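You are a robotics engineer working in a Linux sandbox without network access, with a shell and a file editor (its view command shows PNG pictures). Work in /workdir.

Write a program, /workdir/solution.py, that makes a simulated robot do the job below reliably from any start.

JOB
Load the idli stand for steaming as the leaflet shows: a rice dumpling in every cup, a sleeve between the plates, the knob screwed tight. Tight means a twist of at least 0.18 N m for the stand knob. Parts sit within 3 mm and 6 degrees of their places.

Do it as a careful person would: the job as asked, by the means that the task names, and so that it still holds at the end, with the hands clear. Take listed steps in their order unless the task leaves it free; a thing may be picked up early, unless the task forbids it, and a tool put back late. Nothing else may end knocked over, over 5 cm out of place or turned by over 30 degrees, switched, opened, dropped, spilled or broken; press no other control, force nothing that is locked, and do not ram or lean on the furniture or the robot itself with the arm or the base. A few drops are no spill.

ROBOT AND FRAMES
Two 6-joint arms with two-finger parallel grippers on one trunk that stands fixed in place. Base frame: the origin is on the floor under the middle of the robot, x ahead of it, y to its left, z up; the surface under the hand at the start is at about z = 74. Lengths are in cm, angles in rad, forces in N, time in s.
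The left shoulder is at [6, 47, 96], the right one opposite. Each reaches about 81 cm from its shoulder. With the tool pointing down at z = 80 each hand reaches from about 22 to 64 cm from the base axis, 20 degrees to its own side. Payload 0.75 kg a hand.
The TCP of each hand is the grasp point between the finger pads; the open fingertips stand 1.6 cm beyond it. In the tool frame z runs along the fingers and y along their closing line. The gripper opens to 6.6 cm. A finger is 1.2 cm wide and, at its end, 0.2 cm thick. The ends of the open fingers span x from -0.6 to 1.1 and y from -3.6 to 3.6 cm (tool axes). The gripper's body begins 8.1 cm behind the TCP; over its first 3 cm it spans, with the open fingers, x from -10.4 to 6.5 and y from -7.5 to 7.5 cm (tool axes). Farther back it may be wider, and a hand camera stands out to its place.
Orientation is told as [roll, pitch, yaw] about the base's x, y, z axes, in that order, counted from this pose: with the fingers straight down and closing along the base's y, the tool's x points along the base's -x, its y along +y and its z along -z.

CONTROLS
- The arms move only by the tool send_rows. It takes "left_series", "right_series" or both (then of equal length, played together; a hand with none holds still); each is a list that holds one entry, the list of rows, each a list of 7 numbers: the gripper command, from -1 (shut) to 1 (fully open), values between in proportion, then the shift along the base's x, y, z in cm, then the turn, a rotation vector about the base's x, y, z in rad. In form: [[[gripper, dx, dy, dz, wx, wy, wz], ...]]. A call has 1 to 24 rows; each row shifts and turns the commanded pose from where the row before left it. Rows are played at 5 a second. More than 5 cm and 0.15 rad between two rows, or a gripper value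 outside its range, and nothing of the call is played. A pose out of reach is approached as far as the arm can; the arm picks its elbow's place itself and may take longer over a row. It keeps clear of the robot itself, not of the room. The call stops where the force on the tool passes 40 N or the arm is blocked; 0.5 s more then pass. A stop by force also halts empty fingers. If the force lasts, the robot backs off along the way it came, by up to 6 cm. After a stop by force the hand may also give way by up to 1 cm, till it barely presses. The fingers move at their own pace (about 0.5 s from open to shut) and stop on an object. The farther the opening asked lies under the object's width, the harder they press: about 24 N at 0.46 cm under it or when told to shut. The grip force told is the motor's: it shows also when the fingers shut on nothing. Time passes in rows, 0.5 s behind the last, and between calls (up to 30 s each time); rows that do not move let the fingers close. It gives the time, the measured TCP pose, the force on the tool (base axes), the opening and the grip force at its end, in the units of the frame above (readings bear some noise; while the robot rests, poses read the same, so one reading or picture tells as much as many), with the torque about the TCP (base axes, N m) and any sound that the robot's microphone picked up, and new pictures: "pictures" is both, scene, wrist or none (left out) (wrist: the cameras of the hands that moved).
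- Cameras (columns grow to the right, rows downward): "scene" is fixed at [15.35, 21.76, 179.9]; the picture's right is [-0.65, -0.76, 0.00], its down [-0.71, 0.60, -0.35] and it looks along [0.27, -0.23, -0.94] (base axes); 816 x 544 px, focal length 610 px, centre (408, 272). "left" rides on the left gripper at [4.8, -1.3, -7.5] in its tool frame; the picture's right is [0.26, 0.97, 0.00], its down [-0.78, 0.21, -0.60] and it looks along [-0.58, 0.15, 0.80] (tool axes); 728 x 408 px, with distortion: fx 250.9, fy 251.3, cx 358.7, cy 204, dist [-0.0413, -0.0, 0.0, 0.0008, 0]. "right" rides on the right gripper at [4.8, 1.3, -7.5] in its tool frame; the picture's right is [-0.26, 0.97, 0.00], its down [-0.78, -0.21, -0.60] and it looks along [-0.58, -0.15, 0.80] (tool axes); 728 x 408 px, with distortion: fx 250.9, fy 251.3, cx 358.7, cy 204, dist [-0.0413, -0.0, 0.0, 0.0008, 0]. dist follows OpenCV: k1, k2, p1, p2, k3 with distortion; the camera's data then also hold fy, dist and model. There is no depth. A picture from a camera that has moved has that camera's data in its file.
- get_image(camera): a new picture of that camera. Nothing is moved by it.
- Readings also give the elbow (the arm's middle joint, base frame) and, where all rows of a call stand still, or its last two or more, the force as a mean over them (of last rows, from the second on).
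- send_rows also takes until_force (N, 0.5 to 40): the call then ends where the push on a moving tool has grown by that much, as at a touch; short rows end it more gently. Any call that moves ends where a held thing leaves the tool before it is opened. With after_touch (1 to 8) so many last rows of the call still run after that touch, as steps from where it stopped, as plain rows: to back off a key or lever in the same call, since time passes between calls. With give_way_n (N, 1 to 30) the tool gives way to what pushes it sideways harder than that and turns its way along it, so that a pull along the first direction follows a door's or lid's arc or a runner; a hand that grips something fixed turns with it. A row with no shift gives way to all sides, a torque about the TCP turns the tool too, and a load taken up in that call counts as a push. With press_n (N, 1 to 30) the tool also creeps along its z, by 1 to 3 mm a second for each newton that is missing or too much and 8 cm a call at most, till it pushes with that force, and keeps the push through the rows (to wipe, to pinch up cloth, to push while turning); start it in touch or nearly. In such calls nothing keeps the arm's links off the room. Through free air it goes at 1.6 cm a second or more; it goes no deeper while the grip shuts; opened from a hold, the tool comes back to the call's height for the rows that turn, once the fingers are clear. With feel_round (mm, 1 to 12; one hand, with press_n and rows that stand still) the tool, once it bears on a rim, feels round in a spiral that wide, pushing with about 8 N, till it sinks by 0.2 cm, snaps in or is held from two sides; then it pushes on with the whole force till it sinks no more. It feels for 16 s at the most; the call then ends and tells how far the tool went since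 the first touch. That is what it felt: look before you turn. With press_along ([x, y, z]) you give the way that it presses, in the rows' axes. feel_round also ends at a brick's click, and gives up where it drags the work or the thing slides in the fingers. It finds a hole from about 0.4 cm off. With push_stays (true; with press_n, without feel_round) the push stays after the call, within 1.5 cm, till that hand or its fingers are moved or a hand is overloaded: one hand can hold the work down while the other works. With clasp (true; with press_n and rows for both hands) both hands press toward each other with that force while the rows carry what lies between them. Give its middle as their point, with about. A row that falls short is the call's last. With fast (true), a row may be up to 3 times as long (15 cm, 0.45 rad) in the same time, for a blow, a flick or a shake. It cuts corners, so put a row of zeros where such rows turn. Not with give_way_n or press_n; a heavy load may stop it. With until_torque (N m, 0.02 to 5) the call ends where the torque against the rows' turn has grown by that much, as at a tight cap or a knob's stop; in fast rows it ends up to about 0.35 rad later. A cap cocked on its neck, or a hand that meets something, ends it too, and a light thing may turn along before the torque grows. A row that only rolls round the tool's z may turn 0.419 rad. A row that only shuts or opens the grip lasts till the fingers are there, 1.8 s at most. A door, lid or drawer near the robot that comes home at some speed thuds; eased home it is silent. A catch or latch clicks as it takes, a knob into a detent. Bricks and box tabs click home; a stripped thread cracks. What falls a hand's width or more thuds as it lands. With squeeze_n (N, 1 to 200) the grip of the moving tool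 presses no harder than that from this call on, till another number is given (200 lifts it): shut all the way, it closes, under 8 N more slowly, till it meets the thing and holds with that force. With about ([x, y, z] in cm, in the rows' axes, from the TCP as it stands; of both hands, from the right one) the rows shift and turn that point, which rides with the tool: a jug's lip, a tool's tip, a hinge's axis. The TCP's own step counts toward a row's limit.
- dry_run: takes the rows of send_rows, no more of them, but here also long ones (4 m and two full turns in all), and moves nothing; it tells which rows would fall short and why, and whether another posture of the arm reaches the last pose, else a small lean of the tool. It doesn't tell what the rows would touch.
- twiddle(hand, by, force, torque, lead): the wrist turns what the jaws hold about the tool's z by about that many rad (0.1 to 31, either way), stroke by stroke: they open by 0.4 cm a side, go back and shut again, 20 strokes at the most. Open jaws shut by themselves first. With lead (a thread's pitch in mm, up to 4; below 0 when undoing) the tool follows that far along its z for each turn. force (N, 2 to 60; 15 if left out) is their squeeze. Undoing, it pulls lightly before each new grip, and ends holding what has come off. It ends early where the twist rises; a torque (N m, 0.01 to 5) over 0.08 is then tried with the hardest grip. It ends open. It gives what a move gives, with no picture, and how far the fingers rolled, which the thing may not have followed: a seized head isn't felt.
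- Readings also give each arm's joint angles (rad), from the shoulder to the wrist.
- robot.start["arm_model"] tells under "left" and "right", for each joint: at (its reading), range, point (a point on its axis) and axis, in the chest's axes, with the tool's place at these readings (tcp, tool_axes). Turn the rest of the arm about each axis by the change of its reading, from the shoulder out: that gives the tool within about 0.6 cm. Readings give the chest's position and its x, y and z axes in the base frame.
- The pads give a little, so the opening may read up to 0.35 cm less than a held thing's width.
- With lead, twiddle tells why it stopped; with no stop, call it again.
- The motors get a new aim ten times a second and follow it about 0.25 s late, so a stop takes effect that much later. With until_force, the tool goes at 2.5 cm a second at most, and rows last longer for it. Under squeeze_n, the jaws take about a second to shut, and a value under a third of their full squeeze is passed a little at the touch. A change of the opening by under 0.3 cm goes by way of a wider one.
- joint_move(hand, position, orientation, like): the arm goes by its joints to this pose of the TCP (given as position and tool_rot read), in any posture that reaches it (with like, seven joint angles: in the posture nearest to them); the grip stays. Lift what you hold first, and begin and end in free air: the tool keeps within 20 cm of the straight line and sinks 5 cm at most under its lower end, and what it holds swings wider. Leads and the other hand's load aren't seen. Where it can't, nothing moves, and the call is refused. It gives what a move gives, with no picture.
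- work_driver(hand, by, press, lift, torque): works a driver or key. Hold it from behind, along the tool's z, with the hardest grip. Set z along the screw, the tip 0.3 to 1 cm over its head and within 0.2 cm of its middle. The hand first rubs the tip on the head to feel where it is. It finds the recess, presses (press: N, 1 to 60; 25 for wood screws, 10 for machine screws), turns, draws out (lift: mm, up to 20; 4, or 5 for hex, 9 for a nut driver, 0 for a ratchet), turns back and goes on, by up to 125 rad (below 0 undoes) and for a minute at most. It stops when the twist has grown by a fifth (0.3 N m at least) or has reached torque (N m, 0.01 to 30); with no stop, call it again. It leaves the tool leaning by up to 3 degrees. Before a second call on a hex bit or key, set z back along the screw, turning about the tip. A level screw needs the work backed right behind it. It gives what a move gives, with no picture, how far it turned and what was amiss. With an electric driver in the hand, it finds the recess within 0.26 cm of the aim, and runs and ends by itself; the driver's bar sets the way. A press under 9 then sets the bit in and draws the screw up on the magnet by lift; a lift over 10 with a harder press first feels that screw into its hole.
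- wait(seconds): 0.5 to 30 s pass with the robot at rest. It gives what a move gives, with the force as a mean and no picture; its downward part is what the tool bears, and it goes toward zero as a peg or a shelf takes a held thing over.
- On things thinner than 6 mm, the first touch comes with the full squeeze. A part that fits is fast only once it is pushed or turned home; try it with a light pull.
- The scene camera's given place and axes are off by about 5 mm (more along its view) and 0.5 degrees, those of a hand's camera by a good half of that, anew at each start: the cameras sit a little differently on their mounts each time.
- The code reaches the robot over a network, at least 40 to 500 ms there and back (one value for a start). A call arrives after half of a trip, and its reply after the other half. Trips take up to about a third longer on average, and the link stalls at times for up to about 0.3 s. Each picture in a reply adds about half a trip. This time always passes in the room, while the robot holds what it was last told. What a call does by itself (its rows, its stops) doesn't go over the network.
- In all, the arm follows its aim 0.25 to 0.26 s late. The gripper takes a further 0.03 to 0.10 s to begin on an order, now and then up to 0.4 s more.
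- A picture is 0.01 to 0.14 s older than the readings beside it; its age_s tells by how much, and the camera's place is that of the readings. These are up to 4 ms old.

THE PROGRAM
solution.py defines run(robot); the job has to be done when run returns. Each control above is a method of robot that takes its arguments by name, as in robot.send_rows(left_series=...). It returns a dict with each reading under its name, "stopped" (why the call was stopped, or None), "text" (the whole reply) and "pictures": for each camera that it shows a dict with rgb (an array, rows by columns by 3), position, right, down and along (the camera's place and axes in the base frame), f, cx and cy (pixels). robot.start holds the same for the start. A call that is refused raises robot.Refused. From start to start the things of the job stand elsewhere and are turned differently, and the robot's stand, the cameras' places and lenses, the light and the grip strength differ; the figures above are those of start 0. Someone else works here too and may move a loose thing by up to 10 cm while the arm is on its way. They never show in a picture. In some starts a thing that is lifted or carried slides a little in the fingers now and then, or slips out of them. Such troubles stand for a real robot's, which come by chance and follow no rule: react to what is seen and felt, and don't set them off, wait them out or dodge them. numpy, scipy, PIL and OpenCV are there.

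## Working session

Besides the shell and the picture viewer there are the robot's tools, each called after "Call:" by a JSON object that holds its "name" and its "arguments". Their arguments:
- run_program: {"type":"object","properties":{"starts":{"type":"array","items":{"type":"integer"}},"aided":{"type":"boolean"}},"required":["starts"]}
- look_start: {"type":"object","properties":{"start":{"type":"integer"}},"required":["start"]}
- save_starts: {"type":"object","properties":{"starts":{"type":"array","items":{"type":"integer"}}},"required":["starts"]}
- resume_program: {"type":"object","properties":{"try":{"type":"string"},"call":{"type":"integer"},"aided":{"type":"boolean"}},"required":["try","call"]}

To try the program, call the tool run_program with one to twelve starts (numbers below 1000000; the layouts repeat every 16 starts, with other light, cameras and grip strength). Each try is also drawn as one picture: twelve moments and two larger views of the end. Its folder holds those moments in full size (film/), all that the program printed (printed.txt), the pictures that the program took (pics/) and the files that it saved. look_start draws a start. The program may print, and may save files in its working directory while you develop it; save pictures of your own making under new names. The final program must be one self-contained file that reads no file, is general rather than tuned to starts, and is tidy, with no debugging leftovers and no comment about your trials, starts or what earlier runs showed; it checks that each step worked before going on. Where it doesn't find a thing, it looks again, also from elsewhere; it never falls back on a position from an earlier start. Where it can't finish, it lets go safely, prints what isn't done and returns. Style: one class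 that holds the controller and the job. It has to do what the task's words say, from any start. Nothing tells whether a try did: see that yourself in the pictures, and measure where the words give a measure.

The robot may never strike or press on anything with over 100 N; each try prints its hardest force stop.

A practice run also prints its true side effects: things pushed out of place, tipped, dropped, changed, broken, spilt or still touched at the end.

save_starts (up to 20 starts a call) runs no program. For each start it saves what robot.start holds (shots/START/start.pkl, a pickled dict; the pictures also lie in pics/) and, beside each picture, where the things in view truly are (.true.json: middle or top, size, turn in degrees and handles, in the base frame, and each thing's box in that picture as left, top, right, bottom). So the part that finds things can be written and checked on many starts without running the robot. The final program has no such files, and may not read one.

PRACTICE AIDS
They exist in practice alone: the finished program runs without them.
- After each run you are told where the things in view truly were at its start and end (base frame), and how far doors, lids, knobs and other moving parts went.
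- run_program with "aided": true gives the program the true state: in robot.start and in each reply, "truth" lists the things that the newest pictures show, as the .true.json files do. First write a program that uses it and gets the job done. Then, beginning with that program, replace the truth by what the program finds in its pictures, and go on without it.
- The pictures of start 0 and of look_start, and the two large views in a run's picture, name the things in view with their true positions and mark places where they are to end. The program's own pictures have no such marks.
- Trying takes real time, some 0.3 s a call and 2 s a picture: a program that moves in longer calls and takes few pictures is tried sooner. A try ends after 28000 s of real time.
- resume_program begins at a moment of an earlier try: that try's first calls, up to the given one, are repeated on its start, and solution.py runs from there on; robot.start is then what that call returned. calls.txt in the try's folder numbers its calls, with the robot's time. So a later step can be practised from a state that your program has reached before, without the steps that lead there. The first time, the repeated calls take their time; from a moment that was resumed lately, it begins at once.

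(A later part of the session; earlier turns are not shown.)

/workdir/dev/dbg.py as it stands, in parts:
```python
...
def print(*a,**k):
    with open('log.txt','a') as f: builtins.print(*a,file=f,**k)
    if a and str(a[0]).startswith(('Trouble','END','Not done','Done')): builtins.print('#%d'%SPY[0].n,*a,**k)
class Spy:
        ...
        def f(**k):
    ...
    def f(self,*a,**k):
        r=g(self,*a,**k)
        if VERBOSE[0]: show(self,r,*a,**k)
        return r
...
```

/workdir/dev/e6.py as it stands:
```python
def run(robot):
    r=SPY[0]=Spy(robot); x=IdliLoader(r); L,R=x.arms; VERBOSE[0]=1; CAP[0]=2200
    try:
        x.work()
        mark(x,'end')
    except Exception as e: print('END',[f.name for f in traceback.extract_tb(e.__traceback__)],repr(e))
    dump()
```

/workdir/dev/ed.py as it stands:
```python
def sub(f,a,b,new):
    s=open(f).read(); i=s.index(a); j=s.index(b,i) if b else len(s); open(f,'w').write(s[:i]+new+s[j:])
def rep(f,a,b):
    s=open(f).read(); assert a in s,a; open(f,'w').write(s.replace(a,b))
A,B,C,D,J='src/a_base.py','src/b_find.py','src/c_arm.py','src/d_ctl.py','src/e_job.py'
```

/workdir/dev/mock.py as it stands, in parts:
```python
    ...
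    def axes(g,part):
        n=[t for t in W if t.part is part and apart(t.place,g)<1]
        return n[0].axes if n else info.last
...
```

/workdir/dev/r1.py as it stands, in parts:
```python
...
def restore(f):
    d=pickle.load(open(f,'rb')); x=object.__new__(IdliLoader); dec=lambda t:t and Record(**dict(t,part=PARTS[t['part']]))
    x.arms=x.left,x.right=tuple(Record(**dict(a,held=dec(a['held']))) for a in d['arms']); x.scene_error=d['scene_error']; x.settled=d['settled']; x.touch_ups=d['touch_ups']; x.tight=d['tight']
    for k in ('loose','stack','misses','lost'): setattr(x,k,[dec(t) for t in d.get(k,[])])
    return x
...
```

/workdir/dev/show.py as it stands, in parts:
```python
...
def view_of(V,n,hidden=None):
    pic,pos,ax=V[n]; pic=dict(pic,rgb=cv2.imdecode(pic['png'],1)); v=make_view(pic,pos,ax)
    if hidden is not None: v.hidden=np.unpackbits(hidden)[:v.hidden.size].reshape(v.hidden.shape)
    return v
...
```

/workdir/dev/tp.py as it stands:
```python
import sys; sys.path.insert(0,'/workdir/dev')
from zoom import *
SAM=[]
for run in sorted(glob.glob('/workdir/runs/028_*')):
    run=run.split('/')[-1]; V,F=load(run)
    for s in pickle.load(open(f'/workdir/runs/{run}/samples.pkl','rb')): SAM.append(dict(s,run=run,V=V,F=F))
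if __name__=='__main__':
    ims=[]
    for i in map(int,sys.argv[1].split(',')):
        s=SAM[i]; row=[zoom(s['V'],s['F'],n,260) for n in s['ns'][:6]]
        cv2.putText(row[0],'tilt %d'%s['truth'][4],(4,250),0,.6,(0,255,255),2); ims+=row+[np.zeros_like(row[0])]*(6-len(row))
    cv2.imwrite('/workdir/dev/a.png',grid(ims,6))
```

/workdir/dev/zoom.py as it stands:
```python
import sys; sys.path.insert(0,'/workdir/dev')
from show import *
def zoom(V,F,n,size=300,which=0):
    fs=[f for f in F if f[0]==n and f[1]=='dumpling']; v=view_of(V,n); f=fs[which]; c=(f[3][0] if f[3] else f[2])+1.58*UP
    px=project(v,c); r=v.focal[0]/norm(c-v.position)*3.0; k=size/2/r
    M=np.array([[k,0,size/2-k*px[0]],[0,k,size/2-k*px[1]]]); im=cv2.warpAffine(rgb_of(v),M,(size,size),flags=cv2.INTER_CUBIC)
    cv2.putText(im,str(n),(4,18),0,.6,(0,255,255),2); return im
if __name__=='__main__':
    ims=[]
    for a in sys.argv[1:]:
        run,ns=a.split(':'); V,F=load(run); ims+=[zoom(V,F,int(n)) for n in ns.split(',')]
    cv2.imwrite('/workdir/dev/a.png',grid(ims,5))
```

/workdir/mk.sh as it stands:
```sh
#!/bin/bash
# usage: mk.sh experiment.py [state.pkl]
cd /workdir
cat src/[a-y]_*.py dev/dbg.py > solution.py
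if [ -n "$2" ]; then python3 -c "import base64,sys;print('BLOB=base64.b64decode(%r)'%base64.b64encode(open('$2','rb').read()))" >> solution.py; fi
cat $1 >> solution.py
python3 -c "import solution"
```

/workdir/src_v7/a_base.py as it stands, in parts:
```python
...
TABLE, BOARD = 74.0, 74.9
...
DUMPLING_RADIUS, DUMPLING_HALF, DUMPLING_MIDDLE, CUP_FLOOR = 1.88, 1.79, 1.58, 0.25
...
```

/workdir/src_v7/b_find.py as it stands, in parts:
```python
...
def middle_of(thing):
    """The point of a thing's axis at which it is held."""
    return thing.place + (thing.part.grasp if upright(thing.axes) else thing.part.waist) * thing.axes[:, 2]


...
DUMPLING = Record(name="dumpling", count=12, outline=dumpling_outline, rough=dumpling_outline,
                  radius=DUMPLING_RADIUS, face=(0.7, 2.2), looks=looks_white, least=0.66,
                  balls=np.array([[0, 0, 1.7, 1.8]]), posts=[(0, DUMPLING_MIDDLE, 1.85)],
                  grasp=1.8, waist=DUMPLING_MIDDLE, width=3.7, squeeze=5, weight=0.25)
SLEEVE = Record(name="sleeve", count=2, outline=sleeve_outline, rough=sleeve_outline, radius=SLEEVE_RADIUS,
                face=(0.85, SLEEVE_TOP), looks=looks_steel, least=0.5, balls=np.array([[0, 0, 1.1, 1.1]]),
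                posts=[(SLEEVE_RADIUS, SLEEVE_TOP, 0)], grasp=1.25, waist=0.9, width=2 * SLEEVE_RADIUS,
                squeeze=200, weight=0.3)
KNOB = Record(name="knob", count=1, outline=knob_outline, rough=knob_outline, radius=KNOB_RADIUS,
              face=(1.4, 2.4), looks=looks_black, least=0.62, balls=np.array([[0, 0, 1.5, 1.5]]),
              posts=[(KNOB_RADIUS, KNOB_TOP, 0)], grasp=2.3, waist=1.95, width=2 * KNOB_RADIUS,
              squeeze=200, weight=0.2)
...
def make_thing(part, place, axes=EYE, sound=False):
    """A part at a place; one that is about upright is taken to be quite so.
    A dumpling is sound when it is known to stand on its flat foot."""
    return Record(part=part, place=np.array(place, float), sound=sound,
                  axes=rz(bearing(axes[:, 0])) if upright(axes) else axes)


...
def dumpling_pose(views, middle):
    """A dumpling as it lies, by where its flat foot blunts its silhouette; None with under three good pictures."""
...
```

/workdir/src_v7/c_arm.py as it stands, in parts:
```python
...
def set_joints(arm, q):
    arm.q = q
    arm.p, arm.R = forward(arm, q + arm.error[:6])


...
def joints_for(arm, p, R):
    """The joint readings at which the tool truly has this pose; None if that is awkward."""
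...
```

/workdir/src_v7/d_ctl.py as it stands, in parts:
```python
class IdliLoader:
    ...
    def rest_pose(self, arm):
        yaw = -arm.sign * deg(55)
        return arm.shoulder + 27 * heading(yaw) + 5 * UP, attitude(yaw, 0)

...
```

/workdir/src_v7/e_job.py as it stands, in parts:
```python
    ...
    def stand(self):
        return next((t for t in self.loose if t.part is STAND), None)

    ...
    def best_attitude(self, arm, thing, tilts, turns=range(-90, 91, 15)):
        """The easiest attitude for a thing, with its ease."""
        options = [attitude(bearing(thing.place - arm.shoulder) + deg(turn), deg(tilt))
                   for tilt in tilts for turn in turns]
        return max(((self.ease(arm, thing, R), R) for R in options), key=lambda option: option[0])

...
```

```bash
cd /workdir && cat > dev/tp9.py <<'E'
from tp import *
print(SAM[0].keys(),SAM[0]['truth'],SAM[0]['spot'])
for i,s in enumerate(SAM):
    hid={f[0]:f[4] for f in s['F']}
    views=[view_of(s['V'],n,hid.get(n)) for n in s['ns']]
    t0=time.time()
    mid=np.r_[s['spot'][:2],TABLE+DUMPLING_MIDDLE] if s['spot'][2]<75.3 else s['spot']
    r=u2.dumpling_pose(views,mid)
    print(i,len(views),s['truth'],r and (round(np.degrees(math.acos(r.axes[2,2]))),r.sound,middle_of(r)),'%.1f'%(time.time()-t0))
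E
cd dev && python3 tp9.py; cat e15.py
```

```text
dict_keys(['axis', 'truth', 'ns', 'spot', 'run', 'V', 'F']) (33.5, -24.0, 75.7, 75.0, 0) [ 33.   -23.91  74.  ]
0 6 (33.5, -24.0, 75.7, 75.0, 0) (0, np.True_, array([ 32.95, -23.97,  75.84])) 0.3
1 10 (33.3, -23.9, 75.8, 151.0, 44) (45, np.False_, array([ 32.8 , -23.89,  75.79])) 0.5
2 6 (33.7, -23.5, 75.8, 145.0, 99) (99, np.False_, array([ 33.18, -23.51,  75.8 ])) 0.3
3 6 (33.4, -26.1, 75.8, -36.0, 44) (45, np.False_, array([ 32.87, -25.99,  75.82])) 0.3
4 10 (33.6, -26.1, 75.8, 78.0, 99) (99, np.False_, array([ 33.13, -26.05,  75.77])) 0.5
5 6 (33.6, -25.6, 75.7, -89.0, 139) (143, np.False_, array([ 33.02, -25.56,  75.74])) 0.3
6 6 (33.4, -27.0, 75.7, -78.0, 0) (0, np.True_, array([ 32.87, -26.94,  75.85])) 0.3
7 6 (33.3, -24.3, 75.8, 113.0, 150) (159, np.False_, array([ 32.77, -24.32,  75.77])) 0.3
8 6 (33.2, -21.8, 75.7, 175.0, 0) (0, np.True_, array([ 33.3 , -21.86,  75.92])) 0.3
9 10 (33.0, -21.6, 75.8, -11.0, 64) (64, np.False_, array([ 33.2 , -21.61,  75.9 ])) 0.5
10 6 (32.9, -21.6, 75.8, 47.0, 99) (99, np.False_, array([ 32.96, -21.57,  75.85])) 0.3
11 6 (32.5, -22.4, 75.8, -52.0, 44) (45, np.False_, array([ 32.66, -22.48,  75.89])) 0.3
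12 6 (33.0, -22.0, 75.7, 152.0, 99) (99, np.False_, array([ 33.08, -22.01,  75.79])) 0.3
13 10 (32.6, -21.9, 75.8, 76.0, 66) (64, np.False_, array([ 32.72, -21.87,  75.84])) 0.5
14 6 (32.8, -21.6, 75.8, 13.0, 44) (45, np.False_, array([ 32.91, -21.64,  75.89])) 0.3
15 6 (32.6, -25.0, 75.8, 179.0, 44) (45, np.False_, array([ 32.69, -25.07,  75.89])) 0.3
16 10 (32.4, -24.9, 75.8, -144.0, 99) (99, np.False_, array([ 32.53, -24.94,  75.86])) 0.5
17 6 (33.6, -21.5, 75.7, -23.0, 0) (0, np.True_, array([ 32.99, -21.94,  75.91])) 0.3
18 10 (33.5, -21.2, 75.8, 6.0, 44) (45, np.False_, array([ 32.9 , -21.66,  75.87])) 0.5
19 6 (33.6, -21.6, 75.8, -149.0, 99) (99, np.False_, array([ 33.  , -22.02,  75.83])) 0.3
20 6 (33.7, -23.3, 75.8, -176.0, 44) (45, np.False_, array([ 33.08, -23.7 ,  75.86])) 0.3
21 10 (33.3, -23.4, 75.8, -143.0, 99) (99, np.False_, array([ 32.71, -23.74,  75.84])) 0.5
22 6 (33.6, -23.4, 75.7, 10.0, 180) (180, np.False_, array([ 33.  , -23.78,  75.71])) 0.3
23 6 (34.1, -26.0, 75.7, -31.0, 0) (0, np.True_, array([ 33.42, -26.39,  75.91])) 0.3
24 10 (33.5, -26.1, 75.8, -32.0, 44) (45, np.False_, array([ 32.85, -26.48,  75.87])) 0.5
25 6 (33.5, -25.8, 75.8, -53.0, 99) (99, np.False_, array([ 32.79, -26.19,  75.83])) 0.3
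26 6 (33.2, -26.2, 75.7, -159.0, 0) (0, np.True_, array([ 33.01, -25.72,  75.86])) 0.3
27 6 (33.1, -26.2, 75.8, -11.0, 45) (45, np.False_, array([ 32.91, -25.68,  75.8 ])) 0.3
28 10 (33.3, -26.3, 75.8, 21.0, 99) (99, np.False_, array([ 33.1 , -25.84,  75.81])) 0.5
29 6 (33.2, -26.9, 75.7, 156.0, 0) (0, np.True_, array([ 33.02, -26.44,  75.89])) 0.3
30 10 (33.2, -27.5, 75.8, -101.0, 44) (45, np.False_, array([ 33.03, -26.96,  75.85])) 0.5
31 6 (32.9, -27.1, 75.8, 98.0, 99) (99, np.False_, array([ 32.69, -26.59,  75.77])) 0.3
32 6 (33.1, -22.5, 75.8, -23.0, 44) (45, np.False_, array([ 32.85, -21.98,  75.8 ])) 0.3
33 10 (33.7, -21.8, 75.8, -49.0, 99) (99, np.False_, array([ 33.49, -21.34,  75.78])) 0.5
34 6 (33.1, -22.6, 75.7, -61.0, 99) (99, np.False_, array([ 32.89, -22.09,  75.7 ])) 0.3
def put(x,arm,spot,t2,rng):
    thing=make_thing(DUMPLING,spot)
    for turn in rng.permutation(np.arange(-150,151,15)):
        R=attitude(bearing(spot-arm.shoulder)+deg(turn),deg(t2))
        if x.ease(arm,thing,R)>1: break
    c=arm.held.offset+arm.held.turn[:,2]*1.58
    goal=spot+1.95*UP-R@c
    x.travel(arm,goal+3*UP,R); x.move(arm,goal,R,speed=4.0,within=0.15,relax=True); A=arm.R@arm.held.turn
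    x.loose.append(thing); x.release(arm,0.9); return thing,A
def run(robot):
    r=SPY[0]=Spy(robot); x=IdliLoader(r); L,R=x.arms; VERBOSE[0]=1; CAP[0]=800
    rng=np.random.default_rng(int(abs(robot.start['left_position'][0]*1000))); D=[]
    try:
        x.prepare()
        for i in range(5):
          try:
            d=min([t for t in x.loose if t.part is DUMPLING and t.place[0]>38 and not hasattr(t,'used')],key=lambda t:t.place[0]+abs(t.place[1]+22)*.3); home=d.place.copy(); axis=UP
            spot=vec(33,-rng.uniform(21,27),74)
            for k in range(3):
                if k==0: t1,t2=(12,12) if i%2==0 else (0,rng.uniform(42,54)); Rt=x.best_attitude(R,d,[t1])[1]
                else:
                    yaws=rng.permutation(np.arange(24))*TAU/24 if axis[2]>.9 else bearing(axis)+rng.permutation([0,np.pi])
                    opts=[]
                    for yaw in yaws:
                        for t1 in range(-36,55,6):
                            Rt=attitude(yaw,deg(t1))
                            if x.ease(R,d,Rt)>1:
                                for t2 in range(-36,55,6):
                                    a=attitude(yaw,deg(t2))@Rt.T@axis
                                    if abs(t2-t1)>=40 and a[2]<min(axis[2]-.2,.75) or axis[2]<-.7 and a[2]<-.9: opts.append((Rt,t2))
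                    if not opts: break
                    Rt,t2=opts[rng.integers(len(opts))]
                x.take(R,d,Rt); rel=R.R.T@axis
                if k==1 and i==0: x.inspect(R)
                d,A=put(x,R,spot,t2,rng); axis=A@axis
                ns=[]
                for tilt,turns in ((35,(-150,-90,-30)),(35,(30,90,150)),(25,(120,60,-60,-120)) if k==1 else (25,())):
                    for v in x.views(R,spot+1.6*UP,tilt,5.0,turns):
                        locate(v,DUMPLING,spot+.15*UP,1.6,0.9); ns.append(v.n)
                T=tr(x,'dumpl',spot); T=min(T,key=lambda t:apart(t,spot)); print('SAMPLE',axis,'tilt %.0f'%np.degrees(math.acos(axis[2])),T,ns)
                D.append(dict(axis=axis,truth=T,ns=ns,spot=spot))
                h=vec(axis[0],axis[1],0); axis=math.cos(deg(T[4]))*UP+math.sin(deg(T[4]))*h/max(norm(h),1e-9)
            x.take(R,d,x.best_attitude(R,d,[12])[1]); d,_=put(x,R,home,12,rng); d.used=1
          except RuntimeError as e:
            print('Trouble',e); x.free(R); x.lost.clear(); x.take_stock()
            for d in [t for t in x.loose if t.part is DUMPLING and t.place[0]<38 and -33<t.place[1]<-15]:
                x.take(R,d,x.best_attitude(R,d,[12])[1]); d,_=put(x,R,home,12,rng); d.used=1
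    except Exception as e: print('END',[f.name for f in traceback.extract_tb(e.__traceback__)],repr(e))
    dump(); pickle.dump(D,open('samples.pkl','wb'))
```

```bash
cd /workdir && sed -i 's/^rep(D,/rep(J,/' dev/edit8.py && python3 dev/edit8.py && grep -n "rough" src/*.py | cut -c1-150; python3 dev/lint.py | grep -v "unused local"; python3 dev/mock.py "range(16)"
```

```text
src/b_find.py:47:STAND = Record(name="stand", count=1, outline=stand_outline, rough=stand_outline, radius=BASE_RADIUS,
src/b_find.py:51:PLATE = Record(name="plate", count=3, outline=plate_outline, rough=rim_outline, radius=PLATE_RADIUS,
src/b_find.py:55:DUMPLING = Record(name="dumpling", count=12, outline=dumpling_outline, rough=dumpling_outline,
src/b_find.py:59:SLEEVE = Record(name="sleeve", count=2, outline=sleeve_outline, rough=sleeve_outline, radius=SLEEVE_RADIUS,
src/b_find.py:63:KNOB = Record(name="knob", count=1, outline=knob_outline, rough=knob_outline, radius=KNOB_RADIUS,
src/b_find.py:117:    """Fits a part from a rough start. A plate's turn is searched for unless axes are given."""
src/b_find.py:135:    places, scores, step = scan(view, part.rough if axes is None else part.outline, guess,
src/b_find.py:234:    places, scores, _ = zip(*(scan(view, part.rough, tile, axes, 3.1) for tile in tiles))
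src/e_job.py:56:                      or visible(free, trace(free, t.part.rough, t.place, t.axes)[1]).mean() < 0.7]
unused globals {'run'}
unused methods {'__init__', 'work'} unknown attrs set()
long lines 4 lines 1880
0 gap 1.25 add_dumpling7 time 534 cpu 5
1 gap 1.25 add_dumpling7 time 536 cpu 5
2 gap 1.25 add_dumpling7 time 534 cpu 5
3 gap 1.25 add_dumpling7 time 534 cpu 4
4 gap 1.25 add_dumpling7 time 531 cpu 5
5 gap 1.25 add_dumpling7 time 538 cpu 4
6 gap 1.25 add_dumpling7 time 529 cpu 4
7 gap 1.25 add_dumpling7 time 531 cpu 5
8 gap 1.25 add_dumpling7 time 534 cpu 5
9 gap 1.25 add_dumpling7 time 534 cpu 5
10 gap 1.25 add_dumpling7 time 534 cpu 4
11 gap 1.25 add_dumpling7 time 532 cpu 5
12 gap 1.25 add_dumpling7 time 532 cpu 5
13 gap 1.25 add_dumpling7 time 538 cpu 5
14 gap 1.25 add_dumpling7 time 533 cpu 4
15 gap 1.25 add_dumpling7 time 533 cpu 5
```

```bash
cd /workdir && cat > dev/r5.py <<'E'
from r1 import *
x=restore(sorted(glob.glob('runs/027_start57/state_*.pkl'),key=lambda f:int(f.split('_')[-1][:-4]))[5])
print([(t.part.name,t.place) for t in x.stack],x.stand.place)
for spot in [(30,22),(33,22),(27,22),(30,28),(30,34),(30,-22),(27,-34)]:
    d=make_thing(DUMPLING,(*spot,TABLE)); x.loose.append(d)
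    print(spot,[round(x.best_attitude(x.right,d,[t])[0],2) for t in (12,20,28,36)])
    x.loose.pop()
E
python3 dev/r5.py
```

```text
[('plate', array([30.91, -2.55, 75.8 ])), ('dumpling', array([35.22, -1.25, 76.05])), ('dumpling', array([29.61,  1.76, 76.05])), ('dumpling', array([26.61, -3.85, 76.05]))] [30.91 -2.55 74.  ]
(30, 22) [-9.0, -9.0, -9.0, -9.0]
(33, 22) [-9.0, -9.0, -9.0, -9.0]
(27, 22) [-9.0, -9.0, -9.0, -9.0]
(30, 28) [-9.0, -9.0, -9.0, -9.0]
(30, 34) [-9.0, -9.0, -9.0, -9.0]
(30, -22) [np.float64(3.02), np.float64(3.04), np.float64(3.0), np.float64(2.98)]
(27, -34) [np.float64(2.82), np.float64(2.88), np.float64(2.96), np.float64(2.95)]
```

```bash
cd /workdir && cat > dev/r5.py <<'E'
from r1 import *
S=sorted(glob.glob('runs/027_start57/state_*.pkl'),key=lambda f:int(f.split('_')[-1][:-4]))
for f in (S[5],S[-3]):
  x=restore(f)
  for a in x.arms: set_joints(a,joints_for(a,*x.rest_pose(a)))
  print(len(x.stack),x.stand.place,[(t.part.name,t.place[:2]) for t in x.loose if t.place[1]>0])
  for spot in [(30,22),(33,22),(27,22),(30,28),(30,17),(33,16),(27,16),(36,14)]:
   out=[]
   for part in (DUMPLING,SLEEVE,KNOB):
    d=make_thing(part,(*spot,TABLE)); x.loose.append(d)
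    out.append([round(float(x.best_attitude(x.right,d,[t],range(-90,91,10))[0]),1) for t in (36,42,48,54,57,60)])
    x.loose.pop()
   print(spot,*out)
E
python3 dev/r5.py
```

```text
4 [30.91 -2.55 74.  ] [('plate', array([48.83, 25.37])), ('plate', array([63.07, 33.76]))]
(30, 22) [-9.0, -9.0, 2.1, 2.2, 2.2, 1.9] [-9.0, -9.0, 2.1, 2.0, 2.0, 1.7] [-9.0, -9.0, 2.2, 2.3, 2.3, 2.1]
(33, 22) [-9.0, -9.0, -9.0, -9.0, 1.5, -0.1] [-9.0, -9.0, -9.0, -9.0, 1.1, -0.2] [-9.0, -9.0, -9.0, 2.0, 1.8, 1.2]
(27, 22) [-9.0, -1.2, -0.2, -0.2, -0.1, -0.5] [-9.0, -1.3, -0.2, -0.2, -0.1, -0.5] [-9.0, -0.9, -0.2, -0.2, -0.1, -0.5]
(30, 28) [-9.0, -9.0, -9.0, -9.0, -9.0, -9.0] [-9.0, -9.0, -9.0, -9.0, -9.0, -9.0] [-9.0, -9.0, -9.0, -9.0, -9.0, -9.0]
(30, 17) [3.0, 2.9, 2.6, 1.7, -0.4, -0.5] [3.0, 2.8, 2.4, 1.5, -0.5, -1.0] [3.0, 2.9, 2.6, 2.0, -0.1, -0.5]
(33, 16) [3.0, 2.9, 2.7, 2.2, 1.4, -0.4] [3.0, 2.9, 2.7, 1.9, -0.1, -0.5] [3.0, 2.9, 2.7, 2.4, 1.7, -0.1]
(27, 16) [2.9, 2.6, -0.4, -0.4, -1.0, -1.0] [2.9, 2.4, -0.4, -0.7, -1.0, -1.0] [2.9, 2.7, -0.1, -0.4, -0.6, -1.0]
(36, 14) [3.0, 2.9, 2.9, 2.8, 2.7, 2.0] [3.0, 2.9, 2.9, 2.8, 2.4, 1.9] [3.0, 3.0, 2.9, 2.9, 2.9, 2.4]
18 [30.99 -2.61 74.  ] []
(30, 22) [-9.0, -9.0, 1.5, -1.1, -1.7, -1.9] [-9.0, -9.0, 1.2, -1.2, -1.7, -2.0] [-9.0, -9.0, 1.8, -1.0, -1.5, -1.9]
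(33, 22) [-9.0, -9.0, -9.0, -9.0, 1.3, -0.3] [-9.0, -9.0, -9.0, -9.0, -0.1, -0.5] [-9.0, -9.0, -9.0, 1.7, 1.7, -0.0]
(27, 22) [-9.0, -1.2, -0.2, -1.0, -1.0, -1.0] [-9.0, -1.3, -0.3, -1.0, -1.0, -1.0] [-9.0, -0.9, -0.2, -1.0, -1.0, -1.0]
(30, 28) [-9.0, -9.0, -9.0, -9.0, -9.0, -9.0] [-9.0, -9.0, -9.0, -9.0, -9.0, -9.0] [-9.0, -9.0, -9.0, -9.0, -9.0, -9.0]
(30, 17) [2.5, -0.5, -1.0, -1.0, -1.0, -1.0] [2.5, -0.6, -1.0, -1.0, -1.0, -1.0] [2.5, -0.5, -1.0, -1.0, -1.0, -1.0]
(33, 16) [-0.1, 1.3, -0.4, -0.8, -1.0, -1.0] [-0.5, 1.2, -0.4, -0.8, -1.0, -1.0] [-0.1, 1.3, -0.4, -0.8, -1.0, -1.0]
(27, 16) [-0.8, -1.0, -1.0, -1.0, -1.0, -1.0] [-0.8, -1.0, -1.0, -1.0, -1.0, -1.0] [-0.5, -1.0, -1.0, -1.0, -1.0, -1.0]
(36, 14) [-1.0, -1.0, -1.0, -1.0, -1.0, -1.0] [-1.0, -1.0, -1.0, -1.0, -1.0, -1.0] [-1.0, -1.0, -1.0, -1.0, -1.0, -1.0]
```

```bash
cd /workdir && ./mk.sh dev/e6.py
```

```text
(no output)
```

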